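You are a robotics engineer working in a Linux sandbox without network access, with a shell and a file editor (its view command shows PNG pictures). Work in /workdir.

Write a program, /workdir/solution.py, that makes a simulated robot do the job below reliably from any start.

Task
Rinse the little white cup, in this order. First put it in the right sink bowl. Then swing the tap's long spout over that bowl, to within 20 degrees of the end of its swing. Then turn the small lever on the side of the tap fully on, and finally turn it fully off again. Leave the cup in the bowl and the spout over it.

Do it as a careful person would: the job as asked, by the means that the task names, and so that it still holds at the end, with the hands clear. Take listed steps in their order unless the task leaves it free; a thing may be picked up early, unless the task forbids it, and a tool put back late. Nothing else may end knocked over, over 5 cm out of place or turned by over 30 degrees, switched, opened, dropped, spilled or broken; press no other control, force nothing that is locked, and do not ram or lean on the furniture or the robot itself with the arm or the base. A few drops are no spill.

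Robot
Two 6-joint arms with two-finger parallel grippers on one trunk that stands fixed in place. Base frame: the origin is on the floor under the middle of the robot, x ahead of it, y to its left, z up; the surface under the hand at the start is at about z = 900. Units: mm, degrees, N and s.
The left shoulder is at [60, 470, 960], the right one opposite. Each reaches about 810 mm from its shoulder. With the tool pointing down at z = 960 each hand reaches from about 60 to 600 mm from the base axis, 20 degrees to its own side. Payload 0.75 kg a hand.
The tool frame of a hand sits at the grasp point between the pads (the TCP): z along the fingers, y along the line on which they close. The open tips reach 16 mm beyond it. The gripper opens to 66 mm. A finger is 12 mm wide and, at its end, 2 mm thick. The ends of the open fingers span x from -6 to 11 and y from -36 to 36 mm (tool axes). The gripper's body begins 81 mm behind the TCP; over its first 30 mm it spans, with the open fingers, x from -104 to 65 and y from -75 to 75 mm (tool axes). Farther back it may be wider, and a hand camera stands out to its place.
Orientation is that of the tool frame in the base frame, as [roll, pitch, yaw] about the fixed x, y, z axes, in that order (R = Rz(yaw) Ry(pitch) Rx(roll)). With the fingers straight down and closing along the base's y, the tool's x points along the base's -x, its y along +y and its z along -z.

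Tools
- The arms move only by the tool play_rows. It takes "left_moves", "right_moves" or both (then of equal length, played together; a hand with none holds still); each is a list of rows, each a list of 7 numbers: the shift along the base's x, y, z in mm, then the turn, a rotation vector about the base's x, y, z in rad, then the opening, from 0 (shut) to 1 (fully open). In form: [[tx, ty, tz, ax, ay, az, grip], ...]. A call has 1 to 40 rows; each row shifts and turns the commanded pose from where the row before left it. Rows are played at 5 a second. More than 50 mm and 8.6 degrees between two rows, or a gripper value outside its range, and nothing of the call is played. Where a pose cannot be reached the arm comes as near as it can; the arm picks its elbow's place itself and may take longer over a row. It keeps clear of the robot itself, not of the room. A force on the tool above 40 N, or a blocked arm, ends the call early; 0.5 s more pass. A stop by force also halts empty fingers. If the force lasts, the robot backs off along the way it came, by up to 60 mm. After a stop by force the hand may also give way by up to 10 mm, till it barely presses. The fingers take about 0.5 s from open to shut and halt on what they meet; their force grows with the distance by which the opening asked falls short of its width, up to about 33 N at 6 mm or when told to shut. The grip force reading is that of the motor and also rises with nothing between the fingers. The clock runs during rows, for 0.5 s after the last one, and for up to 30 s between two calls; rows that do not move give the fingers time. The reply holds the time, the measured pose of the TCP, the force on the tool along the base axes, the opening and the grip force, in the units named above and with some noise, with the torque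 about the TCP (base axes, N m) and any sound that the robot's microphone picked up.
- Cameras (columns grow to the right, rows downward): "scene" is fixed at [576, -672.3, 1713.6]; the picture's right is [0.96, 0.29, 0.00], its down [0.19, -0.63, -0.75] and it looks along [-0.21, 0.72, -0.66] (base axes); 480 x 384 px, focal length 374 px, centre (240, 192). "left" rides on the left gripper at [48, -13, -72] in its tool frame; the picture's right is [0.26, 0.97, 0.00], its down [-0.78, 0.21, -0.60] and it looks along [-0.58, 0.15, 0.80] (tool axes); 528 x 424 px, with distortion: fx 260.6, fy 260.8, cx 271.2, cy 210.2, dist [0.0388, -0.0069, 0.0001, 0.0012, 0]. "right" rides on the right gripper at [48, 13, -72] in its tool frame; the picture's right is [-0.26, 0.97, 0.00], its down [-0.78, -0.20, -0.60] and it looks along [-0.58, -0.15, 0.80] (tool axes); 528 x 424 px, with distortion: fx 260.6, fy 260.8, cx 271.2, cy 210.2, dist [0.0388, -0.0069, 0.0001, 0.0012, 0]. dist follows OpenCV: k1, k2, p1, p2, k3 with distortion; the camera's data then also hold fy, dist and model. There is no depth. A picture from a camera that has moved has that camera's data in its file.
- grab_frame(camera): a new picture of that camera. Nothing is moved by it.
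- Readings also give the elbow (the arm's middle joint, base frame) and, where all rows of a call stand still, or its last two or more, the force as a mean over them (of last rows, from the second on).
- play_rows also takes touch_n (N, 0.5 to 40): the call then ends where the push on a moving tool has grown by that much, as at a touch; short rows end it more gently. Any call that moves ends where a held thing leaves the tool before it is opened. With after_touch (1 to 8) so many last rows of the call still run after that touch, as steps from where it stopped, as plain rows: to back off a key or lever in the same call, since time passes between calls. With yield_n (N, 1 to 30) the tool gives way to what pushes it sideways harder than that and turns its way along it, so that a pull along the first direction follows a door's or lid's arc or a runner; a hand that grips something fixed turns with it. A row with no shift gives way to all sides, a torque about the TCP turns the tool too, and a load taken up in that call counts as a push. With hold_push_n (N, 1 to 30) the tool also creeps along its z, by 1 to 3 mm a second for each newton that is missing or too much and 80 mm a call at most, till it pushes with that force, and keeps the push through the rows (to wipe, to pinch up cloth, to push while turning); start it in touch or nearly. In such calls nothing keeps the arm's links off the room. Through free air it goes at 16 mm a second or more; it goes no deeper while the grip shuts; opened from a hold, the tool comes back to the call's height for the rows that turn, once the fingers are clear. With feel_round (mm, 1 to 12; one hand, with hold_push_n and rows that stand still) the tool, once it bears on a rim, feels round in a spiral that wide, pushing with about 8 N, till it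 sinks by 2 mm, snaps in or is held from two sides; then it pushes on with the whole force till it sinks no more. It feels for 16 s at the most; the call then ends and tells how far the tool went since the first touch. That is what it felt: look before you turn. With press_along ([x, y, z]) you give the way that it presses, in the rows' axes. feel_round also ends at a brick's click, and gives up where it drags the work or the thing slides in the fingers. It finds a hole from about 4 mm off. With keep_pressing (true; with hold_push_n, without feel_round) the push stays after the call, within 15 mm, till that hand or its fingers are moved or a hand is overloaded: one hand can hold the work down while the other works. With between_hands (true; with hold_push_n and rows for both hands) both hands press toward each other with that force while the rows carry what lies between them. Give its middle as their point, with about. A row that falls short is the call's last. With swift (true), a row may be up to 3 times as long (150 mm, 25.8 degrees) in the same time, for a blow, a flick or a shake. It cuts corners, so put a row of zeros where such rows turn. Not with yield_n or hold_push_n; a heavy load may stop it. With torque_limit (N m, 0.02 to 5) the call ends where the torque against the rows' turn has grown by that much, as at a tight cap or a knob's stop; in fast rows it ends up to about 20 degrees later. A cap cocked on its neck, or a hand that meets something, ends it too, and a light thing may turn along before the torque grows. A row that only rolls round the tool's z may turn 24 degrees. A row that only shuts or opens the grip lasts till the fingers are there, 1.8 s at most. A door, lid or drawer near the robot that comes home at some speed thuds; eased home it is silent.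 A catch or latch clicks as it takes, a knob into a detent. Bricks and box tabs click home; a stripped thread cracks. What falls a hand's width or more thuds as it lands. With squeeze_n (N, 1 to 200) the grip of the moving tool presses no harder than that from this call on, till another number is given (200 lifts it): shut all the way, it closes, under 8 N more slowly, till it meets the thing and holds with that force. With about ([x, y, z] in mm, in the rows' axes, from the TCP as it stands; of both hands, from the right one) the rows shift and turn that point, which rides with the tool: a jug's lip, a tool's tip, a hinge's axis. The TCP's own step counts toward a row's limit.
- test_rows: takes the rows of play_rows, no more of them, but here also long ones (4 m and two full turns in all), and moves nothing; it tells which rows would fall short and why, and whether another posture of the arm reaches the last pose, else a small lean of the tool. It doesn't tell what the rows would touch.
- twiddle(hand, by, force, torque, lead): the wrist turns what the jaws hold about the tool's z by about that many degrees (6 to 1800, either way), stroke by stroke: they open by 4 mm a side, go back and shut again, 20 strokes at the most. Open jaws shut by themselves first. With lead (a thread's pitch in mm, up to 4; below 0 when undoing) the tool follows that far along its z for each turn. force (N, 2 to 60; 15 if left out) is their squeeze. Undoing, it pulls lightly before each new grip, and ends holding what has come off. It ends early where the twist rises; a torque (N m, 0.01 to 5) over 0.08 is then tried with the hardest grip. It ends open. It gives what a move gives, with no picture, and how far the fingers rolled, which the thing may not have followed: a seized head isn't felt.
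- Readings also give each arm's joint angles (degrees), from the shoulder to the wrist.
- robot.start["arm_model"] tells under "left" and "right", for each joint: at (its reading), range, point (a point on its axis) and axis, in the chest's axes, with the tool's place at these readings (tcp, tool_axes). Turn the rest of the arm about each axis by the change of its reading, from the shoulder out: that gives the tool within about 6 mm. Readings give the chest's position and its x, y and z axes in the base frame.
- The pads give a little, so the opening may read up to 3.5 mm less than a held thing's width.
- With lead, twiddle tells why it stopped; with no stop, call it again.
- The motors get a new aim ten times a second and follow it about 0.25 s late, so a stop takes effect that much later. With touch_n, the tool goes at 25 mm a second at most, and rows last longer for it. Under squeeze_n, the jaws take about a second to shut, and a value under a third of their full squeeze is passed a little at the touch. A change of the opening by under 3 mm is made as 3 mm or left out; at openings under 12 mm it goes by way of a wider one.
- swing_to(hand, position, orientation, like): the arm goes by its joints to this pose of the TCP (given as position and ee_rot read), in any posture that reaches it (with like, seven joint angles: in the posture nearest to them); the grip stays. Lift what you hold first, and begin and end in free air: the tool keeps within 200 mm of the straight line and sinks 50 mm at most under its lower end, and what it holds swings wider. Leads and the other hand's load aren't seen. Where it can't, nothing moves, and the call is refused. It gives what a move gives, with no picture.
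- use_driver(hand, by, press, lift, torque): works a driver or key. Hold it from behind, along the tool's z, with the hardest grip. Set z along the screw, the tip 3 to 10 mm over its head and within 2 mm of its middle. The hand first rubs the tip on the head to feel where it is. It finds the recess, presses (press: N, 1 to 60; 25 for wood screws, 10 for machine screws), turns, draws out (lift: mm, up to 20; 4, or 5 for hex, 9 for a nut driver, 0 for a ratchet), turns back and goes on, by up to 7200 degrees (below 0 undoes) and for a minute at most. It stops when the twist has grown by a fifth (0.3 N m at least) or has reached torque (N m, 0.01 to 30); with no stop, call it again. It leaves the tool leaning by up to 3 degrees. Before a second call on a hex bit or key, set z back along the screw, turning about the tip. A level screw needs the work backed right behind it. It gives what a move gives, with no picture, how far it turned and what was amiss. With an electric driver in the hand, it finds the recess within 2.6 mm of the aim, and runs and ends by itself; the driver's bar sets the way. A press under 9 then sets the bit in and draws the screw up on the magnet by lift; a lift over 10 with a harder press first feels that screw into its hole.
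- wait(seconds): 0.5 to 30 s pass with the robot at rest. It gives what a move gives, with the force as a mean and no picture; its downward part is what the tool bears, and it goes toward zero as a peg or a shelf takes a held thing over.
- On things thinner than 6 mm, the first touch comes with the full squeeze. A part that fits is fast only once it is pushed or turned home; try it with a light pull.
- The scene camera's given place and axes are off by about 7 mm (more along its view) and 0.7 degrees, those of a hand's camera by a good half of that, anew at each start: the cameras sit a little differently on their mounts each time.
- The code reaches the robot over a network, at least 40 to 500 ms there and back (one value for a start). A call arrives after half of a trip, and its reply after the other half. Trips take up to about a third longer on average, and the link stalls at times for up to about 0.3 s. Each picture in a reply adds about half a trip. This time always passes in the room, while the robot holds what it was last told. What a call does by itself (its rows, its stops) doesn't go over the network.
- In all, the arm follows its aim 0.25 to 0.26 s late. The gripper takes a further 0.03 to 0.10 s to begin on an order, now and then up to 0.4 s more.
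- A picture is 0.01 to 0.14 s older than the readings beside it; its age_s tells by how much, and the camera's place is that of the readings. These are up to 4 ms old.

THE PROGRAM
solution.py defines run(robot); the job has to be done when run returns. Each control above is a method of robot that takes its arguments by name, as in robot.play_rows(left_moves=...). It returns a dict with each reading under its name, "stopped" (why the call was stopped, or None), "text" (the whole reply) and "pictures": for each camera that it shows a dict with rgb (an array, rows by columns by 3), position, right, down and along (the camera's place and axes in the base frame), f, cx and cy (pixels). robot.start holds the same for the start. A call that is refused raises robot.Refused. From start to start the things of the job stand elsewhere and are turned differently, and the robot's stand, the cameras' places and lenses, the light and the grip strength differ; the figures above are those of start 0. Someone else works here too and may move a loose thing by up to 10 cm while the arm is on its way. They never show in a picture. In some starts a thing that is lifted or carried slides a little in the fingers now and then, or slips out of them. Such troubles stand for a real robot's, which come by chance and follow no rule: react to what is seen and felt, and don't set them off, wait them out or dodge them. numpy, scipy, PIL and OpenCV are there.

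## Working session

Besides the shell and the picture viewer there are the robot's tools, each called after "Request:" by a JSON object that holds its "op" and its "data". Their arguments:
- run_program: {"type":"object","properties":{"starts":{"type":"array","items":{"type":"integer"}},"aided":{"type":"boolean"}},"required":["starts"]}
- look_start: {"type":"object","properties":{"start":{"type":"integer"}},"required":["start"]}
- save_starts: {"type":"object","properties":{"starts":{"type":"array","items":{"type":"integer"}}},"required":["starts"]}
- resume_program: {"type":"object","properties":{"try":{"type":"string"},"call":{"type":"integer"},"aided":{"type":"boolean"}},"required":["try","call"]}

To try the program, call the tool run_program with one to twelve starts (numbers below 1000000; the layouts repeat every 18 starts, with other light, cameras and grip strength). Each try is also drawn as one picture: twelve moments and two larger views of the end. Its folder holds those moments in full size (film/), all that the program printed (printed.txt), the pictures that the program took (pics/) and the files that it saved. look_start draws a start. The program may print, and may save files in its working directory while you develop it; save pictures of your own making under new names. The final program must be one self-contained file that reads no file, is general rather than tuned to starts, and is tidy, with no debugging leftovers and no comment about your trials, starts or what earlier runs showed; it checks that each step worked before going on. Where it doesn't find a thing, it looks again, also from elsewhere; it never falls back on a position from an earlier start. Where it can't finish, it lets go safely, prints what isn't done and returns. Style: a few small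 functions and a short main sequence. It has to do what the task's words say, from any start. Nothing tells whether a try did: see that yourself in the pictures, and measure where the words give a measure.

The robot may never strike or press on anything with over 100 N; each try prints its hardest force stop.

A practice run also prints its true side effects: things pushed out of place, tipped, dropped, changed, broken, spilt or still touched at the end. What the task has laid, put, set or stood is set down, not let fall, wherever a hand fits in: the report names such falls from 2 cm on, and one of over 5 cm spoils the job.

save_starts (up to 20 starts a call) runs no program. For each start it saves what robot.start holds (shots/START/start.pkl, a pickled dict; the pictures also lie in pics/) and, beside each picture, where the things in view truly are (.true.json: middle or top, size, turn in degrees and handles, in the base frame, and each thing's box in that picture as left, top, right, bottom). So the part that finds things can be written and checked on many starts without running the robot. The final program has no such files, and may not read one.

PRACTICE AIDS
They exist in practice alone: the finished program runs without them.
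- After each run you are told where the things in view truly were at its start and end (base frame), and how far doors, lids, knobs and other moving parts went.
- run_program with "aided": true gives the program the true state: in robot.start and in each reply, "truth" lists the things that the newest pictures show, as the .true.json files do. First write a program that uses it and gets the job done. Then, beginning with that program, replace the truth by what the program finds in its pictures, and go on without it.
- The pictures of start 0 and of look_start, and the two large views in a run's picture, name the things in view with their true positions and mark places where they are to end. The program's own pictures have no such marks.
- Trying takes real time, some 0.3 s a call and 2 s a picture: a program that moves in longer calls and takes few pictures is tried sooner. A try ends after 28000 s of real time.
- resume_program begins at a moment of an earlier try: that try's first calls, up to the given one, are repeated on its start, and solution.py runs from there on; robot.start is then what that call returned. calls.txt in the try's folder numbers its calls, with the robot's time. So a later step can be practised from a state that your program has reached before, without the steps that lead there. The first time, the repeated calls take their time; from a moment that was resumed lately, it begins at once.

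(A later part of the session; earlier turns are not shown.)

Request:
{"op": "run_program", "data": {"starts": [36,38,39,40,41,42,43,44,45,46,47,49]}}

```text
start 36: the program ran to its end; ended at 166 s after 97 calls; force stops 0; side effects: none; picture: runs/019_start36/film.png
truly, at the start (base frame, mm): kahawa cup middle [372.0, -191.0, 927.0], turned -90.0 degrees; sink right top [490.0, 55.0, 754.0], turned -90.0 degrees; sink swivel spout middle [630.0, 241.0, 1136.0], turned to -10.0 degrees (shut -50.0, open 50.0); sink tap lever middle [695.0, 181.0, 969.0], turned to 0.0 degrees (shut 0.0, open 50.0); microwave door middle [379.0, -595.0, 1021.0], turned to 0.0 degrees (shut 0.0, open 100.0); microwave power middle [231.0, -721.0, 1040.0], turned to 100.0 degrees (shut 0.0, open 100.0); microwave timer middle [231.0, -721.0, 965.0], turned to 0.0 degrees (shut 0.0, open 180.0); tea glass middle [442.0, -280.0, 943.0], turned -90.0 degrees; microwave middle [457.0, -723.0, 1017.0], turned -134.0 degrees; sandwich maker plug middle [240.0, 783.0, 921.0], turned 142.0 degrees; white plate middle [688.0, -375.0, 1168.0], turned 0.0 degrees; white plate middle [688.0, -341.0, 1168.0], turned 0.0 degrees; flask stopper middle [528.0, 815.0, 1142.0], turned -30.0 degrees; white plate middle [688.0, -307.0, 1168.0], turned 0.0 degrees; white plate middle [688.0, -273.0, 1168.0], turned 0.0 degrees; dish rack middle [686.0, -290.0, 1054.0], turned -90.0 degrees
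truly, at the end (base frame, mm): kahawa cup middle [509.0, 14.0, 778.0], turned -32.0 degrees; sink right top [490.0, 55.0, 754.0], turned -90.0 degrees; sink swivel spout middle [652.0, 180.0, 1136.0], turned to 49.0 degrees (shut -50.0, open 50.0); sink tap lever middle [695.0, 181.0, 969.0], turned to -0.0 degrees (shut 0.0, open 50.0); microwave door middle [379.0, -595.0, 1021.0], turned to 0.0 degrees (shut 0.0, open 100.0); microwave power middle [231.0, -721.0, 1040.0], turned to 100.0 degrees (shut 0.0, open 100.0); microwave timer middle [231.0, -721.0, 965.0], turned to 0.0 degrees (shut 0.0, open 180.0); tea glass middle [442.0, -280.0, 943.0], turned -90.0 degrees; microwave middle [457.0, -723.0, 1017.0], turned -134.0 degrees; white plate middle [688.0, -375.0, 1168.0], turned 0.0 degrees; white plate middle [688.0, -341.0, 1168.0], turned 0.0 degrees; white plate middle [688.0, -307.0, 1168.0], turned 0.0 degrees; white plate middle [688.0, -273.0, 1168.0], turned 0.0 degrees; dish rack middle [686.0, -290.0, 1054.0], turned -90.0 degrees
truly, parts that move: sink swivel spout turns from -50 (shut) to 50 (open) degrees: -10 at the start, -10 to 49 on the way, 49 at the end; sink tap lever turns from 0 (shut) to 50 (open) degrees: 0 at the start, 0 to 50 on the way, -0 at the end; microwave door turns from 0 (shut) to 100 (open) degrees: 0 at the start, 0 to 0 on the way, 0 at the end; microwave power turns from 0 (shut) to 100 (open) degrees: 100 at the start, 100 to 100 on the way, 100 at the end; microwave timer turns from 0 (shut) to 180 (open) degrees: 0 at the start, 0 to 0 on the way, 0 at the end

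start 38: the program ran to its end; ended at 151 s after 96 calls; force stops 0; side effects: none; picture: runs/019_start38/film.png
truly, at the start (base frame, mm): kahawa cup middle [419.0, -175.0, 927.0], turned 7.0 degrees; sink right top [490.0, 55.0, 754.0], turned -90.0 degrees; sink swivel spout middle [630.0, 241.0, 1136.0], turned to -10.0 degrees (shut -50.0, open 50.0); sink tap lever middle [695.0, 181.0, 969.0], turned to 0.0 degrees (shut 0.0, open 50.0); microwave door middle [379.0, -595.0, 1021.0], turned to 0.0 degrees (shut 0.0, open 100.0); microwave timer middle [231.0, -721.0, 965.0], turned to 0.0 degrees (shut 0.0, open 180.0); microwave middle [457.0, -723.0, 1017.0], turned -134.0 degrees; sandwich maker plug middle [240.0, 783.0, 921.0], turned 142.0 degrees; white plate middle [688.0, -375.0, 1168.0], turned 0.0 degrees; white plate middle [688.0, -341.0, 1168.0], turned 0.0 degrees; flask stopper middle [528.0, 815.0, 1142.0], turned -30.0 degrees; white plate middle [688.0, -307.0, 1168.0], turned 0.0 degrees; white plate middle [688.0, -273.0, 1168.0], turned 0.0 degrees; dish rack middle [686.0, -290.0, 1054.0], turned -90.0 degrees; vacuum flask middle [543.0, 806.0, 1011.0], turned -30.0 degrees
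truly, at the end (base frame, mm): kahawa cup middle [514.0, 21.0, 778.0], turned 67.0 degrees; sink right top [490.0, 55.0, 754.0], turned -90.0 degrees; sink swivel spout middle [649.0, 183.0, 1136.0], turned to 45.4 degrees (shut -50.0, open 50.0); sink tap lever middle [695.0, 181.0, 969.0], turned to -0.0 degrees (shut 0.0, open 50.0); microwave door middle [379.0, -595.0, 1021.0], turned to 0.0 degrees (shut 0.0, open 100.0); microwave timer middle [231.0, -721.0, 965.0], turned to 0.0 degrees (shut 0.0, open 180.0); microwave middle [457.0, -723.0, 1017.0], turned -134.0 degrees; sandwich maker plug middle [240.0, 783.0, 921.0], turned 142.0 degrees; white plate middle [688.0, -375.0, 1168.0], turned 0.0 degrees; white plate middle [688.0, -341.0, 1168.0], turned 0.0 degrees; white plate middle [688.0, -307.0, 1168.0], turned 0.0 degrees; flask stopper middle [528.0, 815.0, 1142.0], turned -30.0 degrees
truly, parts that move: sink swivel spout turns from -50 (shut) to 50 (open) degrees: -10 at the start, -10 to 45.4 on the way, 45.4 at the end; sink tap lever turns from 0 (shut) to 50 (open) degrees: 0 at the start, 0 to 50 on the way, -0 at the end; microwave door turns from 0 (shut) to 100 (open) degrees: 0 at the start, 0 to 0 on the way, 0 at the end; microwave timer turns from 0 (shut) to 180 (open) degrees: 0 at the start, 0 to 0 on the way, 0 at the end; right sink cupboard door turns from 0 (shut) to 95 (open) degrees: 0 at the start, 0 to 0 on the way, 0 at the end

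start 39: the program ran to its end; ended at 153 s after 95 calls; force stops 0; side effects: none; picture: runs/019_start39/film.png
truly, at the start (base frame, mm): kahawa cup middle [388.0, -167.0, 927.0], turned 102.0 degrees; sink right top [490.0, 55.0, 754.0], turned -90.0 degrees; sink swivel spout middle [630.0, 241.0, 1136.0], turned to -10.0 degrees (shut -50.0, open 50.0); sink tap lever middle [695.0, 181.0, 969.0], turned to 0.0 degrees (shut 0.0, open 50.0); microwave door middle [379.0, -595.0, 1021.0], turned to 0.0 degrees (shut 0.0, open 100.0); tea glass middle [340.0, -335.0, 943.0], turned -90.0 degrees; microwave middle [457.0, -723.0, 1017.0], turned -134.0 degrees; sandwich maker plug middle [240.0, 783.0, 921.0], turned 142.0 degrees; white plate middle [688.0, -375.0, 1168.0], turned 0.0 degrees; white plate middle [688.0, -341.0, 1168.0], turned 0.0 degrees; flask stopper middle [528.0, 815.0, 1142.0], turned -30.0 degrees; white plate middle [688.0, -307.0, 1168.0], turned 0.0 degrees; white plate middle [688.0, -273.0, 1168.0], turned 0.0 degrees; dish rack middle [686.0, -290.0, 1054.0], turned -90.0 degrees; vacuum flask middle [543.0, 806.0, 1011.0], turned -30.0 degrees
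truly, at the end (base frame, mm): kahawa cup middle [525.0, 38.0, 778.0], turned 166.0 degrees; sink right top [490.0, 55.0, 754.0], turned -90.0 degrees; sink swivel spout middle [649.0, 183.0, 1136.0], turned to 45.6 degrees (shut -50.0, open 50.0); sink tap lever middle [695.0, 181.0, 969.0], turned to -0.0 degrees (shut 0.0, open 50.0); microwave door middle [379.0, -595.0, 1021.0], turned to 0.0 degrees (shut 0.0, open 100.0); tea glass middle [340.0, -335.0, 943.0], turned -90.0 degrees; microwave middle [457.0, -723.0, 1017.0], turned -134.0 degrees; sandwich maker plug middle [240.0, 783.0, 921.0], turned 142.0 degrees; white plate middle [688.0, -375.0, 1168.0], turned 0.0 degrees; white plate middle [688.0, -341.0, 1168.0], turned 0.0 degrees; white plate middle [688.0, -307.0, 1168.0], turned 0.0 degrees; flask stopper middle [528.0, 815.0, 1142.0], turned -30.0 degrees; white plate middle [688.0, -273.0, 1168.0], turned 0.0 degrees; dish rack middle [686.0, -290.0, 1054.0], turned -90.0 degrees; vacuum flask middle [543.0, 806.0, 1011.0], turned -30.0 degrees; white plate middle [688.0, -239.0, 1168.0], turned 0.0 degrees
truly, parts that move: sink swivel spout turns from -50 (shut) to 50 (open) degrees: -10 at the start, -10 to 45.6 on the way, 45.6 at the end; sink tap lever turns from 0 (shut) to 50 (open) degrees: 0 at the start, 0 to 49.1 on the way, -0 at the end; microwave door turns from 0 (shut) to 100 (open) degrees: 0 at the start, 0 to 0 on the way, 0 at the end

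start 40: the program ran to its end; ended at 208 s after 113 calls; force stops 1, the hardest at 40 N; side effects: none; picture: runs/019_start40/film.png
truly, at the start (base frame, mm): kahawa cup middle [443.0, -159.0, 927.0], turned -43.0 degrees; sink right top [490.0, 55.0, 754.0], turned -90.0 degrees; sink swivel spout middle [630.0, 241.0, 1136.0], turned to -10.0 degrees (shut -50.0, open 50.0); sink tap lever middle [695.0, 181.0, 969.0], turned to 0.0 degrees (shut 0.0, open 50.0); microwave door middle [379.0, -595.0, 1021.0], turned to 0.0 degrees (shut 0.0, open 100.0); microwave middle [457.0, -723.0, 1017.0], turned -134.0 degrees; tea glass middle [517.0, -280.0, 943.0], turned -90.0 degrees; sandwich maker plug middle [240.0, 783.0, 921.0], turned 142.0 degrees; white plate middle [688.0, -375.0, 1168.0], turned 0.0 degrees; white plate middle [688.0, -341.0, 1168.0], turned 0.0 degrees; flask stopper middle [528.0, 815.0, 1142.0], turned -30.0 degrees; white plate middle [688.0, -307.0, 1168.0], turned 0.0 degrees; white plate middle [688.0, -273.0, 1168.0], turned 0.0 degrees; dish rack middle [686.0, -290.0, 1054.0], turned -90.0 degrees; vacuum flask middle [543.0, 806.0, 1011.0], turned -30.0 degrees
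truly, at the end (base frame, mm): kahawa cup middle [524.0, 20.0, 778.0], turned 20.0 degrees; sink right top [490.0, 55.0, 754.0], turned -90.0 degrees; sink swivel spout middle [650.0, 183.0, 1136.0], turned to 46.3 degrees (shut -50.0, open 50.0); sink tap lever middle [695.0, 181.0, 969.0], turned to -0.0 degrees (shut 0.0, open 50.0); microwave door middle [379.0, -595.0, 1021.0], turned to 0.0 degrees (shut 0.0, open 100.0); microwave timer middle [231.0, -721.0, 965.0], turned to 0.0 degrees (shut 0.0, open 180.0); microwave middle [457.0, -723.0, 1017.0], turned -134.0 degrees; tea glass middle [517.0, -280.0, 943.0], turned -90.0 degrees; sandwich maker plug middle [240.0, 783.0, 921.0], turned 142.0 degrees; white plate middle [688.0, -375.0, 1168.0], turned 0.0 degrees; white plate middle [688.0, -341.0, 1168.0], turned 0.0 degrees; flask stopper middle [528.0, 815.0, 1142.0], turned -30.0 degrees; white plate middle [688.0, -307.0, 1168.0], turned 0.0 degrees; white plate middle [688.0, -273.0, 1168.0], turned 0.0 degrees; dish rack middle [686.0, -290.0, 1054.0], turned -90.0 degrees
truly, parts that move: sink swivel spout turns from -50 (shut) to 50 (open) degrees: -10 at the start, -10 to 46.3 on the way, 46.3 at the end; sink tap lever turns from 0 (shut) to 50 (open) degrees: 0 at the start, 0 to 50 on the way, -0 at the end; microwave door turns from 0 (shut) to 100 (open) degrees: 0 at the start, 0 to 0 on the way, 0 at the end; microwave timer turns from 0 (shut) to 180 (open) degrees: 0 at the start, 0 to 0 on the way, 0 at the end

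start 41: the program ran to its end; ended at 167 s after 102 calls; force stops 0; side effects: none; picture: runs/019_start41/film.png
truly, at the start (base frame, mm): kahawa cup middle [451.0, -182.0, 927.0], turned -49.0 degrees; sink right top [540.0, 55.0, 754.0], turned -90.0 degrees; sink swivel spout middle [680.0, 241.0, 1136.0], turned to -10.0 degrees (shut -50.0, open 50.0); sink tap lever middle [745.0, 181.0, 969.0], turned to 0.0 degrees (shut 0.0, open 50.0); microwave door middle [429.0, -595.0, 1021.0], turned to 0.0 degrees (shut 0.0, open 100.0); tea glass middle [390.0, -407.0, 943.0], turned -90.0 degrees; microwave timer middle [281.0, -721.0, 965.0], turned to 0.0 degrees (shut 0.0, open 180.0); microwave middle [507.0, -723.0, 1017.0], turned -134.0 degrees; sandwich maker plug middle [290.0, 783.0, 921.0], turned 142.0 degrees; flask stopper middle [578.0, 815.0, 1142.0], turned -30.0 degrees; white plate middle [738.0, -375.0, 1168.0], turned 0.0 degrees
truly, at the end (base frame, mm): kahawa cup middle [559.0, 15.0, 778.0], turned 2.0 degrees; sink right top [540.0, 55.0, 754.0], turned -90.0 degrees; sink swivel spout middle [703.0, 180.0, 1136.0], turned to 50.0 degrees (shut -50.0, open 50.0); sink tap lever middle [745.0, 181.0, 969.0], turned to -0.0 degrees (shut 0.0, open 50.0); microwave door middle [429.0, -595.0, 1021.0], turned to 0.0 degrees (shut 0.0, open 100.0); tea glass middle [390.0, -407.0, 943.0], turned -90.0 degrees; microwave timer middle [281.0, -721.0, 965.0], turned to 0.0 degrees (shut 0.0, open 180.0); microwave middle [507.0, -723.0, 1017.0], turned -134.0 degrees; sandwich maker plug middle [290.0, 783.0, 921.0], turned 142.0 degrees; white plate middle [738.0, -375.0, 1168.0], turned 0.0 degrees; white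 plate middle [738.0, -341.0, 1168.0], turned 0.0 degrees
truly, parts that move: sink swivel spout turns from -50 (shut) to 50 (open) degrees: -10 at the start, -10 to 50 on the way, 50 at the end; sink tap lever turns from 0 (shut) to 50 (open) degrees: 0 at the start, 0 to 48.8 on the way, -0 at the end; microwave door turns from 0 (shut) to 100 (open) degrees: 0 at the start, 0 to 0 on the way, 0 at the end; microwave timer turns from 0 (shut) to 180 (open) degrees: 0 at the start, 0 to 0 on the way, 0 at the end; right sink cupboard door turns from 0 (shut) to 95 (open) degrees: 0 at the start, 0 to 0 on the way, 0 at the end

start 42: the program ran to its end; ended at 176 s after 97 calls; force stops 1, the hardest at 40 N; side effects: none; picture: runs/019_start42/film.png
truly, at the start (base frame, mm): kahawa cup middle [421.0, -171.0, 927.0], turned -13.0 degrees; sink right top [490.0, 55.0, 754.0], turned -90.0 degrees; sink swivel spout middle [630.0, 241.0, 1136.0], turned to -10.0 degrees (shut -50.0, open 50.0); sink tap lever middle [695.0, 181.0, 969.0], turned to 0.0 degrees (shut 0.0, open 50.0); microwave door middle [379.0, -595.0, 1021.0], turned to 0.0 degrees (shut 0.0, open 100.0); microwave middle [457.0, -723.0, 1017.0], turned -134.0 degrees; tea glass middle [535.0, -280.0, 943.0], turned -90.0 degrees; sandwich maker plug middle [240.0, 783.0, 921.0], turned 142.0 degrees; white plate middle [688.0, -375.0, 1168.0], turned 0.0 degrees; white plate middle [688.0, -341.0, 1168.0], turned 0.0 degrees; flask stopper middle [528.0, 815.0, 1142.0], turned -30.0 degrees; white plate middle [688.0, -307.0, 1168.0], turned 0.0 degrees; white plate middle [688.0, -273.0, 1168.0], turned 0.0 degrees; dish rack middle [686.0, -290.0, 1054.0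], turned -90.0 degrees; vacuum flask middle [543.0, 806.0, 1011.0], turned -30.0 degrees
truly, at the end (base frame, mm): kahawa cup middle [522.0, 24.0, 778.0], turned 35.0 degrees; sink right top [490.0, 55.0, 754.0], turned -90.0 degrees; sink swivel spout middle [650.0, 182.0, 1136.0], turned to 46.5 degrees (shut -50.0, open 50.0); sink tap lever middle [695.0, 181.0, 969.0], turned to -0.0 degrees (shut 0.0, open 50.0); microwave door middle [379.0, -595.0, 1021.0], turned to 0.0 degrees (shut 0.0, open 100.0); microwave middle [457.0, -723.0, 1017.0], turned -134.0 degrees; tea glass middle [535.0, -280.0, 943.0], turned -90.0 degrees; sandwich maker plug middle [240.0, 783.0, 921.0], turned 142.0 degrees; white plate middle [688.0, -375.0, 1168.0], turned 0.0 degrees; white plate middle [688.0, -341.0, 1168.0], turned 0.0 degrees; flask stopper middle [528.0, 815.0, 1142.0], turned -30.0 degrees; white plate middle [688.0, -307.0, 1168.0], turned 0.0 degrees; white plate middle [688.0, -273.0, 1168.0], turned 0.0 degrees; dish rack middle [686.0, -290.0, 1054.0], turned -90.0 degrees; vacuum flask middle [543.0, 806.0, 1011.0], turned -30.0 degrees; white plate middle [688.0, -239.0, 1168.0], turned 0.0 degrees
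truly, parts that move: sink swivel spout turns from -50 (shut) to 50 (open) degrees: -10 at the start, -10 to 46.5 on the way, 46.5 at the end; sink tap lever turns from 0 (shut) to 50 (open) degrees: 0 at the start, 0 to 50 on the way, -0 at the end; microwave door turns from 0 (shut) to 100 (open) degrees: 0 at the start, 0 to 0 on the way, 0 at the end

start 43: the program ran to its end; ended at 149 s after 96 calls; force stops 0; side effects: none; picture: runs/019_start43/film.png
truly, at the start (base frame, mm): kahawa cup middle [392.0, -186.0, 927.0], turned 42.0 degrees; sink right top [490.0, 55.0, 754.0], turned -90.0 degrees; sink swivel spout middle [630.0, 241.0, 1136.0], turned to -10.0 degrees (shut -50.0, open 50.0); sink tap lever middle [695.0, 181.0, 969.0], turned to 0.0 degrees (shut 0.0, open 50.0); microwave door middle [379.0, -595.0, 1021.0], turned to 0.0 degrees (shut 0.0, open 100.0); tea glass middle [445.0, -280.0, 943.0], turned -90.0 degrees; microwave middle [457.0, -723.0, 1017.0], turned -134.0 degrees; sandwich maker plug middle [240.0, 783.0, 921.0], turned 142.0 degrees; white plate middle [688.0, -375.0, 1168.0], turned 0.0 degrees; white plate middle [688.0, -341.0, 1168.0], turned 0.0 degrees; flask stopper middle [528.0, 815.0, 1142.0], turned -30.0 degrees; white plate middle [688.0, -307.0, 1168.0], turned 0.0 degrees; white plate middle [688.0, -273.0, 1168.0], turned 0.0 degrees; dish rack middle [686.0, -290.0, 1054.0], turned -90.0 degrees; vacuum flask middle [543.0, 806.0, 1011.0], turned -30.0 degrees; white plate middle [688.0, -239.0, 1168.0], turned 0.0 degrees
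truly, at the end (base frame, mm): kahawa cup middle [527.0, 46.0, 778.0], turned 113.0 degrees; sink right top [490.0, 55.0, 754.0], turned -90.0 degrees; sink swivel spout middle [649.0, 183.0, 1136.0], turned to 45.7 degrees (shut -50.0, open 50.0); sink tap lever middle [695.0, 181.0, 969.0], turned to 0.5 degrees (shut 0.0, open 50.0); microwave door middle [379.0, -595.0, 1021.0], turned to 0.0 degrees (shut 0.0, open 100.0); tea glass middle [445.0, -280.0, 943.0], turned -90.0 degrees; microwave middle [457.0, -723.0, 1017.0], turned -134.0 degrees; sandwich maker plug middle [240.0, 783.0, 921.0], turned 142.0 degrees; white plate middle [688.0, -375.0, 1168.0], turned 0.0 degrees; flask stopper middle [528.0, 815.0, 1142.0], turned -30.0 degrees; white plate middle [688.0, -307.0, 1168.0], turned 0.0 degrees; white plate middle [688.0, -273.0, 1168.0], turned 0.0 degrees
truly, parts that move: sink swivel spout turns from -50 (shut) to 50 (open) degrees: -10 at the start, -10 to 45.7 on the way, 45.7 at the end; sink tap lever turns from 0 (shut) to 50 (open) degrees: 0 at the start, 0 to 50 on the way, 0.5 at the end; microwave door turns from 0 (shut) to 100 (open) degrees: 0 at the start, 0 to 0 on the way, 0 at the end

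start 44: the program ran to its end; ended at 162 s after 101 calls; force stops 0; side effects: none; picture: runs/019_start44/film.png
truly, at the start (base frame, mm): kahawa cup middle [410.0, -275.0, 927.0], turned -38.0 degrees; sink right top [490.0, 55.0, 754.0], turned -90.0 degrees; sink swivel spout middle [630.0, 241.0, 1136.0], turned to -10.0 degrees (shut -50.0, open 50.0); sink tap lever middle [695.0, 181.0, 969.0], turned to 0.0 degrees (shut 0.0, open 50.0); microwave door middle [379.0, -595.0, 1021.0], turned to 0.0 degrees (shut 0.0, open 100.0); tea glass middle [340.0, -386.0, 943.0], turned -90.0 degrees; microwave power middle [231.0, -721.0, 1040.0], turned to 100.0 degrees (shut 0.0, open 100.0); microwave timer middle [231.0, -721.0, 965.0], turned to 0.0 degrees (shut 0.0, open 180.0); microwave middle [457.0, -723.0, 1017.0], turned -134.0 degrees; sandwich maker plug middle [240.0, 783.0, 921.0], turned 142.0 degrees; white plate middle [688.0, -375.0, 1168.0], turned 0.0 degrees; white plate middle [688.0, -341.0, 1168.0], turned 0.0 degrees; flask stopper middle [528.0, 815.0, 1142.0], turned -30.0 degrees; white plate middle [688.0, -307.0, 1168.0], turned 0.0 degrees; white plate middle [688.0, -273.0, 1168.0], turned 0.0 degrees; dish rack middle [686.0, -290.0, 1054.0], turned -90.0 degrees
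truly, at the end (base frame, mm): kahawa cup middle [517.0, 25.0, 778.0], turned 15.0 degrees; sink right top [490.0, 55.0, 754.0], turned -90.0 degrees; sink swivel spout middle [651.0, 182.0, 1136.0], turned to 47.6 degrees (shut -50.0, open 50.0); sink tap lever middle [695.0, 181.0, 969.0], turned to 0.1 degrees (shut 0.0, open 50.0); microwave door middle [379.0, -595.0, 1021.0], turned to 0.0 degrees (shut 0.0, open 100.0); tea glass middle [340.0, -386.0, 943.0], turned -90.0 degrees; microwave timer middle [231.0, -721.0, 965.0], turned to 0.0 degrees (shut 0.0, open 180.0); microwave middle [457.0, -723.0, 1017.0], turned -134.0 degrees; white plate middle [688.0, -375.0, 1168.0], turned 0.0 degrees; white plate middle [688.0, -341.0, 1168.0], turned 0.0 degrees; white plate middle [688.0, -307.0, 1168.0], turned 0.0 degrees; white plate middle [688.0, -273.0, 1168.0], turned 0.0 degrees; dish rack middle [686.0, -290.0, 1054.0], turned -90.0 degrees
truly, parts that move: sink swivel spout turns from -50 (shut) to 50 (open) degrees: -10 at the start, -10 to 47.6 on the way, 47.6 at the end; sink tap lever turns from 0 (shut) to 50 (open) degrees: 0 at the start, 0 to 48.6 on the way, 0.1 at the end; microwave door turns from 0 (shut) to 100 (open) degrees: 0 at the start, 0 to 0 on the way, 0 at the end; microwave power turns from 0 (shut) to 100 (open) degrees: 100 at the start, 100 to 100 on the way, 100 at the end; microwave timer turns from 0 (shut) to 180 (open) degrees: 0 at the start, 0 to 0 on the way, 0 at the end

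start 45: the program ran to its end; ended at 153 s after 99 calls; force stops 0; side effects: none; picture: runs/019_start45/film.png
truly, at the start (base frame, mm): kahawa cup middle [445.0, -220.0, 927.0], turned 171.0 degrees; sink right top [540.0, 55.0, 754.0], turned -90.0 degrees; sink swivel spout middle [680.0, 241.0, 1136.0], turned to -10.0 degrees (shut -50.0, open 50.0); sink tap lever middle [745.0, 181.0, 969.0], turned to 0.0 degrees (shut 0.0, open 50.0); microwave door middle [429.0, -595.0, 1021.0], turned to 0.0 degrees (shut 0.0, open 100.0); microwave timer middle [281.0, -721.0, 965.0], turned to 0.0 degrees (shut 0.0, open 180.0); tea glass middle [533.0, -280.0, 943.0], turned -90.0 degrees; microwave middle [507.0, -723.0, 1017.0], turned -134.0 degrees; sandwich maker plug middle [290.0, 783.0, 921.0], turned 142.0 degrees; flask stopper middle [578.0, 815.0, 1142.0], turned -30.0 degrees; white plate middle [738.0, -375.0, 1168.0], turned 0.0 degrees
truly, at the end (base frame, mm): kahawa cup middle [552.0, 18.0, 778.0], turned -129.0 degrees; sink right top [540.0, 55.0, 754.0], turned -90.0 degrees; sink swivel spout middle [701.0, 182.0, 1136.0], turned to 47.4 degrees (shut -50.0, open 50.0); sink tap lever middle [745.0, 181.0, 969.0], turned to -0.0 degrees (shut 0.0, open 50.0); microwave door middle [429.0, -595.0, 1021.0], turned to 0.0 degrees (shut 0.0, open 100.0); microwave timer middle [281.0, -721.0, 965.0], turned to 0.0 degrees (shut 0.0, open 180.0); tea glass middle [533.0, -280.0, 943.0], turned -90.0 degrees; microwave middle [507.0, -723.0, 1017.0], turned -134.0 degrees
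truly, parts that move: sink swivel spout turns from -50 (shut) to 50 (open) degrees: -10 at the start, -10 to 47.4 on the way, 47.4 at the end; sink tap lever turns from 0 (shut) to 50 (open) degrees: 0 at the start, 0 to 49.7 on the way, -0 at the end; microwave door turns from 0 (shut) to 100 (open) degrees: 0 at the start, 0 to 0 on the way, 0 at the end; microwave timer turns from 0 (shut) to 180 (open) degrees: 0 at the start, 0 to 0 on the way, 0 at the end; microwave power turns from 0 (shut) to 100 (open) degrees: 100 at the start, 100 to 100 on the way, 100 at the end

start 46: the program ran to its end; ended at 179 s after 96 calls; force stops 0; side effects: none; picture: runs/019_start46/film.png
truly, at the start (base frame, mm): kahawa cup middle [431.0, -211.0, 927.0], turned -75.0 degrees; sink right top [490.0, 55.0, 754.0], turned -90.0 degrees; sink swivel spout middle [630.0, 241.0, 1136.0], turned to -10.0 degrees (shut -50.0, open 50.0); sink tap lever middle [695.0, 181.0, 969.0], turned to 0.0 degrees (shut 0.0, open 50.0); microwave door middle [379.0, -595.0, 1021.0], turned to 0.0 degrees (shut 0.0, open 100.0); tea glass middle [340.0, -351.0, 943.0], turned -90.0 degrees; microwave timer middle [231.0, -721.0, 965.0], turned to 0.0 degrees (shut 0.0, open 180.0); microwave middle [457.0, -723.0, 1017.0], turned -134.0 degrees; sandwich maker plug middle [240.0, 783.0, 921.0], turned 142.0 degrees; white plate middle [688.0, -375.0, 1168.0], turned 0.0 degrees; white plate middle [688.0, -341.0, 1168.0], turned 0.0 degrees; flask stopper middle [528.0, 815.0, 1142.0], turned -30.0 degrees; white plate middle [688.0, -307.0, 1168.0], turned 0.0 degrees; white plate middle [688.0, -273.0, 1168.0], turned 0.0 degrees; dish rack middle [686.0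, -290.0, 1054.0], turned -90.0 degrees; vacuum flask middle [543.0, 806.0, 1011.0], turned -30.0 degrees
truly, at the end (base frame, mm): kahawa cup middle [511.0, 8.0, 778.0], turned -27.0 degrees; sink right top [490.0, 55.0, 754.0], turned -90.0 degrees; sink swivel spout middle [649.0, 183.0, 1136.0], turned to 45.3 degrees (shut -50.0, open 50.0); sink tap lever middle [695.0, 181.0, 969.0], turned to -0.0 degrees (shut 0.0, open 50.0); microwave door middle [379.0, -595.0, 1021.0], turned to 0.0 degrees (shut 0.0, open 100.0); tea glass middle [340.0, -351.0, 943.0], turned -90.0 degrees; microwave timer middle [231.0, -721.0, 965.0], turned to 0.0 degrees (shut 0.0, open 180.0); microwave middle [457.0, -723.0, 1017.0], turned -134.0 degrees; sandwich maker plug middle [240.0, 783.0, 921.0], turned 142.0 degrees; white plate middle [688.0, -375.0, 1168.0], turned 0.0 degrees; white plate middle [688.0, -341.0, 1168.0], turned 0.0 degrees; flask stopper middle [528.0, 815.0, 1142.0], turned -30.0 degrees; white plate middle [688.0, -307.0, 1168.0], turned 0.0 degrees; white plate middle [688.0, -273.0, 1168.0], turned 0.0 degrees; dish rack middle [686.0, -290.0, 1054.0], turned -90.0 degrees; vacuum flask middle [543.0, 806.0, 1011.0], turned -30.0 degrees
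truly, parts that move: sink swivel spout turns from -50 (shut) to 50 (open) degrees: -10 at the start, -10 to 45.3 on the way, 45.3 at the end; sink tap lever turns from 0 (shut) to 50 (open) degrees: 0 at the start, 0 to 48.8 on the way, -0 at the end; microwave door turns from 0 (shut) to 100 (open) degrees: 0 at the start, 0 to 0 on the way, 0 at the end; microwave timer turns from 0 (shut) to 180 (open) degrees: 0 at the start, 0 to 0 on the way, 0 at the end

start 47: the program ran to its end; ended at 188 s after 95 calls; force stops 0; side effects: none; picture: runs/019_start47/film.png
truly, at the start (base frame, mm): kahawa cup middle [342.0, -172.0, 927.0], turned -44.0 degrees; sink right top [490.0, 55.0, 754.0], turned -90.0 degrees; sink swivel spout middle [630.0, 241.0, 1136.0], turned to -10.0 degrees (shut -50.0, open 50.0); sink tap lever middle [695.0, 181.0, 969.0], turned to 0.0 degrees (shut 0.0, open 50.0); microwave door middle [379.0, -595.0, 1021.0], turned to 0.0 degrees (shut 0.0, open 100.0); tea glass middle [340.0, -376.0, 943.0], turned -90.0 degrees; microwave power middle [231.0, -721.0, 1040.0], turned to 100.0 degrees (shut 0.0, open 100.0); microwave timer middle [231.0, -721.0, 965.0], turned to 0.0 degrees (shut 0.0, open 180.0); microwave middle [457.0, -723.0, 1017.0], turned -134.0 degrees; sandwich maker plug middle [240.0, 783.0, 921.0], turned 142.0 degrees; white plate middle [688.0, -375.0, 1168.0], turned 0.0 degrees; white plate middle [688.0, -341.0, 1168.0], turned 0.0 degrees; white plate middle [688.0, -307.0, 1168.0], turned 0.0 degrees; white plate middle [688.0, -273.0, 1168.0], turned 0.0 degrees; dish rack middle [686.0, -290.0, 1054.0], turned -90.0 degrees; vacuum flask middle [543.0, 806.0, 1011.0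], turned -30.0 degrees
truly, at the end (base frame, mm): kahawa cup middle [517.0, 29.0, 778.0], turned 20.0 degrees; sink right top [490.0, 55.0, 754.0], turned -90.0 degrees; sink swivel spout middle [649.0, 183.0, 1136.0], turned to 46.1 degrees (shut -50.0, open 50.0); sink tap lever middle [695.0, 181.0, 969.0], turned to -0.0 degrees (shut 0.0, open 50.0); microwave door middle [379.0, -595.0, 1021.0], turned to 0.0 degrees (shut 0.0, open 100.0); tea glass middle [340.0, -376.0, 943.0], turned -90.0 degrees; microwave power middle [231.0, -721.0, 1040.0], turned to 100.0 degrees (shut 0.0, open 100.0); microwave timer middle [231.0, -721.0, 965.0], turned to 0.0 degrees (shut 0.0, open 180.0); microwave middle [457.0, -723.0, 1017.0], turned -134.0 degrees; white plate middle [688.0, -375.0, 1168.0], turned 0.0 degrees; white plate middle [688.0, -341.0, 1168.0], turned 0.0 degrees; white plate middle [688.0, -307.0, 1168.0], turned 0.0 degrees; white plate middle [688.0, -273.0, 1168.0], turned 0.0 degrees; dish rack middle [686.0, -290.0, 1054.0], turned -90.0 degrees
truly, parts that move: sink swivel spout turns from -50 (shut) to 50 (open) degrees: -10 at the start, -10 to 46.1 on the way, 46.1 at the end; sink tap lever turns from 0 (shut) to 50 (open) degrees: 0 at the start, 0 to 49.4 on the way, -0 at the end; microwave door turns from 0 (shut) to 100 (open) degrees: 0 at the start, 0 to 0 on the way, 0 at the end; microwave power turns from 0 (shut) to 100 (open) degrees: 100 at the start, 100 to 100 on the way, 100 at the end; microwave timer turns from 0 (shut) to 180 (open) degrees: 0 at the start, 0 to 0 on the way, 0 at the end

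start 49: the program ran to its end; ended at 193 s after 104 calls; force stops 0; side effects: none; picture: runs/019_start49/film.png
truly, at the start (base frame, mm): kahawa cup middle [488.0, -137.0, 927.0], turned -125.0 degrees; sink right top [540.0, 105.0, 754.0], turned -90.0 degrees; sink swivel spout middle [680.0, 291.0, 1136.0], turned to -10.0 degrees (shut -50.0, open 50.0); sink tap lever middle [745.0, 231.0, 969.0], turned to 0.0 degrees (shut 0.0, open 50.0); microwave door middle [429.0, -545.0, 1021.0], turned to 0.0 degrees (shut 0.0, open 100.0); microwave power middle [281.0, -671.0, 1040.0], turned to 100.0 degrees (shut 0.0, open 100.0); microwave timer middle [281.0, -671.0, 965.0], turned to 0.0 degrees (shut 0.0, open 180.0); microwave middle [507.0, -673.0, 1017.0], turned -134.0 degrees; tea glass middle [577.0, -230.0, 943.0], turned -90.0 degrees; sandwich maker plug middle [290.0, 833.0, 921.0], turned 142.0 degrees
truly, at the end (base frame, mm): kahawa cup middle [485.0, -135.0, 926.0], turned -110.0 degrees; sink right top [540.0, 105.0, 754.0], turned -90.0 degrees; sink swivel spout middle [680.0, 291.0, 1136.0], turned to -10.0 degrees (shut -50.0, open 50.0); sink tap lever middle [745.0, 231.0, 969.0], turned to 0.0 degrees (shut 0.0, open 50.0); microwave door middle [429.0, -545.0, 1021.0], turned to 0.0 degrees (shut 0.0, open 100.0); microwave timer middle [281.0, -671.0, 965.0], turned to 0.0 degrees (shut 0.0, open 180.0); microwave middle [507.0, -673.0, 1017.0], turned -134.0 degrees; tea glass middle [577.0, -230.0, 943.0], turned -90.0 degrees; sandwich maker plug middle [290.0, 833.0, 921.0], turned 142.0 degrees; white plate middle [738.0, -325.0, 1168.0], turned 0.0 degrees
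truly, parts that move: sink swivel spout turns from -50 (shut) to 50 (open) degrees: -10 at the start, -10 to -10 on the way, -10 at the end; sink tap lever turns from 0 (shut) to 50 (open) degrees: 0 at the start, 0 to 0 on the way, 0 at the end; microwave door turns from 0 (shut) to 100 (open) degrees: 0 at the start, 0 to 0 on the way, 0 at the end; microwave power turns from 0 (shut) to 100 (open) degrees: 100 at the start, 100 to 100 on the way, 100 at the end; microwave timer turns from 0 (shut) to 180 (open) degrees: 0 at the start, 0 to 0 on the way, 0 at the end
```

```bash
cd /workdir/dev && ./q 19; ./p 19 49 | head -90
```

```text
== 019_start36 r[ 2.4 1.6 -5.5] l[-2.4 1. 1. ] pitch 25
 loc 59 59 52 61 70 68 61 60 63 64 57 56 63 63 55 53 63 64 | cup 55 66 62 54 58 56 58 55
  S-9.5 (12 29 50) S49.0 (21 25 61) L0.0 (40) L49.5 (46) L50.0 (45) L0.5 (42) S49.0 (20 23 48)
== 019_start38 r[1.7 1. 0.9] l[-1.2 -3.9 8.1] pitch 25
 loc 58 56 48 58 68 63 58 61 63 63 55 57 62 62 55 52 63 64 | cup 47 64 61 57 58 64 58 53
  S-8.5 (18 32) S45.0 (20 22 44) L0.0 (45) L50.0 (38) L50.0 (40) L0.0 (43) S44.5 (22 25 56)
== 019_start39 r[0.7 4.1 5.4] l[0.8 1. 1.4] pitch 35
 loc 64 59 63 65 69 59 58 58 67 65 59 55 65 64 60 50 66 65 | cup 56 59 62 56 64 66 56 51
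  S-8.0 (27 50) S45.5 (17 26 40) L1.0 (44) L50.0 (41) L50.0 (44) L1.0 (36) S45.5 (26 36)
== 019_start40 r[ 5.1 2. -2. ] l[ 1.6 -6.1 -5.7] pitch 30
 loc 57 54 52 59 64 69 58 61 65 64 57 57 64 54 54 66 63 54 54 69 65 | cup 50 64 59 56 62 67 58 49
  S-9.5 (18 19 35) S45.5 (14 14 38) L0.0 (41) L46.5 (38) L50.0 (43) L50.0 (40) L0.0 (38) S46.0 (13 16 32)
    #81 l t151 [ 146 126 1010] e[0 0 0] s481 F7 w8 g19 J[ 85 -26 105] stopped in row 17 (left hand): the force on the tool passed its limit at 40 N (the r
    Looking again: the left hand was stopped on its way.
== 019_start41 r[2.4 1.5 4.7] l[ 0.7 -1.8 4.3] pitch 35
 loc 60 61 56 63 68 62 61 63 66 66 61 55 68 64 65 54 70 65 | cup 49 63 60 55 58 61 55 56
  S-10.0 (22 27 45) S50.0 (16 45) L1.0 (52) L50.0 (39) L49.5 (44) L0.0 (40) S49.5 (10 20 49)
== 019_start42 r[0.8 3. 3.5] l[ 6. -2.8 -3.1] pitch 30
 loc 61 61 59 63 71 68 61 62 67 67 60 57 68 68 65 58 68 67 | cup 49 64 63 57 62 61 65 53
  S-7.5 (20 21 45) S50.0 (18 16 44) L0.0 (47) L50.0 (48) L50.0 (53) L0.0 (40) S50.0 (17 17 48)
    #65 l t120 [ 155 126 1011] e[0 0 0] s486 F7 w8 g25 J[ 75 -24 109] stopped in row 17 (left hand): the force on the tool passed its limit at 40 N (the r
    Looking again: the left hand was stopped on its way.
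== 019_start43 r[-1.4 -3.1 4.9] l[ 2.9 -1.1 0.7] pitch 35
 loc 59 56 52 60 71 66 62 63 66 65 56 60 63 64 58 51 66 65 | cup 56 59 60 50 61 63 56 55
  S-8.5 (22 21 41) S46.5 (23 25 51) L0.0 (52) L50.0 (46) L50.0 (44) L1.0 (52) S46.5 (25 27 41)
    #83 l t132 [ 209 124 1031] e[0 0 0] s529 F20 w5 g7 J[ 62 -24 120] stopped in row 17 (left hand): the held thing left the tool; the commanded pose is n
    Looking again: the left hand was stopped on its way.
== 019_start44 r[-3.6 -6.5 13.2] l[-3.7 0.3 5.5] pitch 30
 loc 55 58 52 61 69 62 63 61 65 64 57 55 62 63 58 52 64 65 | cup 56 66 55 56 61 67 56 53
  S-7.0 (03 25 53) S46.5 (12 17 52) L0.5 (43) L48.5 (44) L49.0 (47) L1.0 (45) S46.5 (13 17 41)
== 019_start45 r[-4.2 -0.4 2.2] l[-2.2 2.1 8.2] pitch 30
 loc 56 57 53 60 64 67 60 59 66 67 58 54 64 65 53 50 64 66 | cup 57 67 59 56 60 68 56 54
  S-9.0 (06 07 32) S47.0 (11 26 72) L0.0 (50) L49.5 (49) L50.0 (49) L0.0 (46) S47.0 (14 26 71)
== 019_start46 r[-4. -0.7 3.9] l[ 1.6 -0. 2.2] pitch 25
 loc 59 58 52 61 67 64 58 61 65 66 58 58 63 66 54 53 65 65 | cup 56 68 63 56 57 60 53 55
  S-10.0 (16 14 32) S45.0 (17 25 32) L0.0 (47) L49.5 (47) L48.0 (47) L0.0 (44) S45.0 (16 25 33)
== 019_start47 r[0.7 0.9 0.5] l[ 5.3 -2.2 -2.6] pitch 30
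 loc 58 59 56 61 64 66 57 58 63 63 57 55 62 63 52 51 64 63 | cup 53 64 60 55 60 61 54 52
  S-10.0 (11 11 37) S46.0 (14 15 31) L0.0 (45) L50.0 (46) L50.0 (47) L0.5 (44) S46.0 (13 18 47)
== 019_start49 r[3.1 2.5 4.5] r[3.4 2.3 4.1] r[2.9 3. 4.4] r[3.5 2.2 4.4] r[2.7 2.6 4.5] r[3.3 2.1 4.5] pitch 40 pitch 40 pitch 40 pitch 40 pitch 40 pitch 40
 loc 54 52 55 54 53 56 52 54 56 53 55 51 53 56 53 57 52 55 56 52 55 50 55 56 53 58 52 54 | cup 49 59 58 n26 n35 n27 48 n24 n32 n25 48 n27 n31 n28 47 n22 n31 n26 49 n23 n37 n27 48 n25
 
    Looking again: the cup was no longer where it had been seen.
    Looking again: the cup was no longer where it had been seen.
    Looking again: the cup was no longer where it had been seen.
    Looking again: the cup was no longer where it had been seen.
    Looking again: the cup was no longer where it had been seen.
    Looking again: the cup was no longer where it had been seen.
    Not done: the cup, the spout and the lever; no attempt worked.
== /workdir/runs/019_start49
sink [529.5 102.1 -0.] R[-0. -0. -0.7] q 0.52 dt 3.38
 #2 r t6 [-160 -193 1098] e[1 0 -2] s594 F32 w66 g0 J[0 113 -5] 
 #3 r t7 [-160 -193 1098] e[1 0 -2] s594 F29 w66 g0 J[0 113 -5] 
locate #5 ([-5 -10 3] R[1.4 3.8 2.3]) q 0.54 
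mount right [3.1 2.5 4.5]
 #6 r t13 [-30 -54 986] e[-3 -1 -7] s586 F5 w66 g0 J[-14 52 -2] 
locate #7 ([-8 -9 1] R[0.8 3.7 -0.]) q 0.52 
pitch 40
 #8 r t17 [-214 -318 1107] e[1 2 -3] s465 F16 w66 g0 J[-10 81 29] 
locate #9 ([-6 -15 4] R[2.6 4.8 1.2]) q 0.55 
cup #9 ([-50 -243 953] [0.01 -0.01 1.]) q 0.49 
 #10 r t22 [-122 -201 1022] e[-1 -2 -3] s513 F19 w40 g0 J[-47 74 69] 
 #11 r t23 [-121 -198 1025] e[-1 -1 -2] s516 F19 w40 g0 J[-47 75 69] 
cup #12 ([-53 -235 958] [0.01 -0.01 1.]) q 0.59 
 #13 r t26 [-87 -202 982] e[-1 -2 -4] s516 F15 w40 g0 J[-48 69 70] 
 #14 r t27 [-84 -199 986] e[0 0 -2] s519 F21 w40 g0 J[-48 69 70] 
cup #15 ([-53 -237 959] [0.02 -0.02 1.]) q 0.58 
 #16 r t30 [-54 -210 946] e[-1 -1 -2] s515 F6 w40 g0 J[-50 63 71] 
cup #17 NONE near [-53 -237 959] q 0.26 
Looking again: the cup was no longer where it had been seen.
 #18 r t32 [-54 -211 945] e[-1 -1 -3] s515 F4 w40 g0 J[-50 63 71] 
 #19 r t34 [-53 -209 1017] e[1 2 -6] s539 F9 w40 g0 J[-46 72 61] 
 #20 r t36 [-214 -318 1108] e[1 2 -2] s466 F15 w40 g0 J[-14 82 33] 
 #21 r t38 [-215 -319 1107] e[0 1 -3] s465 F16 w66 g0 J[-13 82 32] 
locate #23 ([-7 -11 2] R[1.9 4.4 0.9]) q 0.54 
mount right [3.4 2.3 4.1]
 #24 r t44 [-31 -54 989] e[-1 -2 -4] s587 F30 w66 g0 J[-14 52 -3] 
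locate #25 ([-9 -11 1] R[0.8 3.7 0.3]) q 0.53 
pitch 40
 #26 r t48 [-214 -318 1108] e[1 2 -2] s467 F15 w66 g0 J[-10 81 29] 
locate #27 ([-6 -13 3] R[2.4 4.6 1.2]) q 0.56 
cup #27 NONE near [-76 -240 952] q 0.35 
 #28 r t53 [-134 -294 1148] e[0 0 -2] s586 F29 w66 g0 J[-5 114 10] 
locate #29 ([-4 -8 3] R[1.9 3.8 2.4]) q 0.52 
cup #29 NONE near [-24 -528 952] q 0.27 
 #30 r t57 [-198 -240 1125] e[2 0 -5] s568 F28 w66 g0 J[-4 109 3] 
locate #31 ([-4 -7 5] R[1.1 4.4 1.5]) q 0.54 
cup #31 ([-119 -129 952] [-0. -0. 1.]) q 0.48 
 #32 r t63 [-191 -84 1021] e[-1 0 -5] s581 F17 w40 g0 J[-45 91 69] 
 #33 r t64 [-190 -84 1023] e[-1 1 -5] s581 F15 w40 g0 J[-45 91 69] 
cup #34 NONE near [-119 -129 952] q 0.24 
Looking again: the cup was no longer where it had been seen.
 #35 r t66 [-190 -84 1023] e[-1 1 -5] s581 F14 w40 g0 J[-45 91 69] 
 #36 r t67 [-190 -85 1018] e[-1 -1 -5] s580 F13 w40 g0 J[-45 91 69] 
 #37 r t69 [-157 -191 1095] e[2 2 -5] s595 F10 w40 g0 J[-5 112 -3] 
 #38 r t71 [-159 -193 1103] e[0 0 3] s596 F18 w66 g0 J[-4 112 -4] 
locate #40 ([-7 -7 1] R[1.3 3.8 1.8]) q 0.56 
mount right [2.9 3. 4.4]
 #41 r t76 [-33 -50 983] e[-2 -2 -10] s586 F23 w66 g0 J[-13 52 -2] 
locate #42 ([-9 -10 1] R[0.7 3.8 -0.]) q 0.53 
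pitch 40
 #43 r t80 [-214 -318 1107] e[1 2 -3] s464 F16 w66 g0 J[-11 81 29] 
locate #44 ([-9 -6 0] R[1.2 3.3 0.6]) q 0.55 
cup #44 NONE near [-80 -240 952] q 0.32 
 #45 r t85 [-136 -294 1148] e[0 1 -2] s586 F30 w66 g0 J[-4 115 9] 
locate #46 ([-6 -6 2] R[1.5 3.3 2.5]) q 0.51 
cup #46 NONE near [-20 -536 952] q 0.25 
 #47 r t89 [-198 -240 1125] e[2 0 -5] s569 F28 w66 g0 J[-4 110 2] 
locate #48 ([-4 -9 5] R[1.4 4.4 1.7]) q 0.53 
cup #48 ([-116 -132 952] [0. -0. 1.]) q 0.48 
 #49 r t94 [-187 -88 1021] e[-1 0 -4] s580 F30 w40 g0 J[-45 91 69] 
 #50 r t96 [-187 -87 1023] e[-1 1 -5] s582 F25 w40 g0 J[-45 91 69] 
cup #51 NONE near [-116 -132 952] q 0.27 
Looking again: the cup was no longer where it had been seen.
 #52 r t98 [-187 -87 1023] e[-1 1 -5] s582 F20 w40 g0 J[-45 91 69] 
 #53 r t99 [-188 -87 1020] e[0 0 -3] s581 F6 w40 g0 J[-45 91 69] 
 #54 r t101 [-215 -319 1107] e[0 1 -3] s461 F17 w40 g0 J[-12 82 32] 
 #55 r t102 [-216 -320 1107] e[-1 0 -3] s459 F17 w66 g0 J[-12 81 32] 
locate #57 ([-9 -6 -1] R[1. 3.5 0.6]) q 0.56 
mount right [3.5 2.2 4.4]
 #58 r t109 [-33 -50 990] e[-2 -1 -3] s586 F30 w66 g0 J[-12 52 -4] 
locate #59 ([-5 -9 0] R[1. 3.7 0.7]) q 0.53 
pitch 40
 #60 r t112 [-213 -318 1108] e[2 2 -2] s464 F16 w66 g0 J[-11 81 30] 
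locate #61 ([-6 -13 3] R[2.4 4.6 1.1]) q 0.57 
cup #61 NONE near [-92 -252 952] q 0.31 
 #62 r t117 [-135 -294 1149] e[0 0 -1] s587 F30 w66 g0 J[-5 115 10] 
locate #63 ([-4 -8 3] R[1.9 3.7 2.5]) q 0.52 
cup #63 NONE near [-24 -528 952] q 0.28 
 #64 r t120 [-198 -240 1124] e[2 0 -6] s567 F28 w66 g0 J[-4 109 3] 
locate #65 ([-5 -7 5] R[1.3 4.3 1.6]) q 0.55 
cup #65 ([-119 -128 952] [0. 0. 1.]) q 0.47 
 #66 r t125 [-191 -84 1024] e[-1 0 -1] s583 F30 w40 g0 J[-45 92 68] 
cup #67 NONE near [-119 -128 952] q 0.22 
Looking again: the cup was no longer where it had been seen.
 #68 r t127 [-191 -84 1024] e[-1 1 -1] s583 F20 w40 g0 J[-45 92 68] 
 #69 r t128 [-192 -83 1023] e[-1 1 0] s583 F14 w40 g0 J[-45 92 68] 
 #70 r t130 [-158 -191 1093] e[2 2 -7] s595 F8 w40 g0 J[-5 112 -3] 
 #71 r t132 [-158 -191 1094] e[1 2 -6] s595 F6 w66 g0 J[-5 112 -4] 
```

```bash
cd /workdir/dev && python show.py 19s49:9,12,15,17,27,31 && ./p 19 49 | tail -12
```

```text
 #96 r t179 [-198 -240 1125] e[2 0 -5] s568 F27 w66 g0 J[-4 109 3] 
locate #97 ([-7 -5 0] R[1.5 3.8 1.5]) q 0.54 
cup #97 ([-120 -130 952] [0. -0. 1.]) q 0.48 
 #98 r t184 [-191 -85 1022] e[0 1 -4] s582 F29 w40 g0 J[-45 92 68] 
 #99 r t186 [-192 -85 1025] e[0 2 -3] s583 F9 w40 g0 J[-45 92 67] 
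cup #100 NONE near [-120 -130 952] q 0.25 
Looking again: the cup was no longer where it had been seen.
 #101 r t188 [-192 -85 1027] e[0 2 -1] s583 F7 w40 g0 J[-45 92 67] 
 #102 r t189 [-192 -85 1026] e[0 0 -1] s584 F6 w40 g0 J[-45 92 68] 
Not done: the cup, the spout and the lever; no attempt worked.
 #103 l t190 [-225 371 1158] e[0 0 0] s466 F0 w66 g0 J[0 109 0] 
 #104 r t193 [-233 -569 1157] e[3 1 -2] s462 F14 w40 g0 J[-2 105 4] 
```

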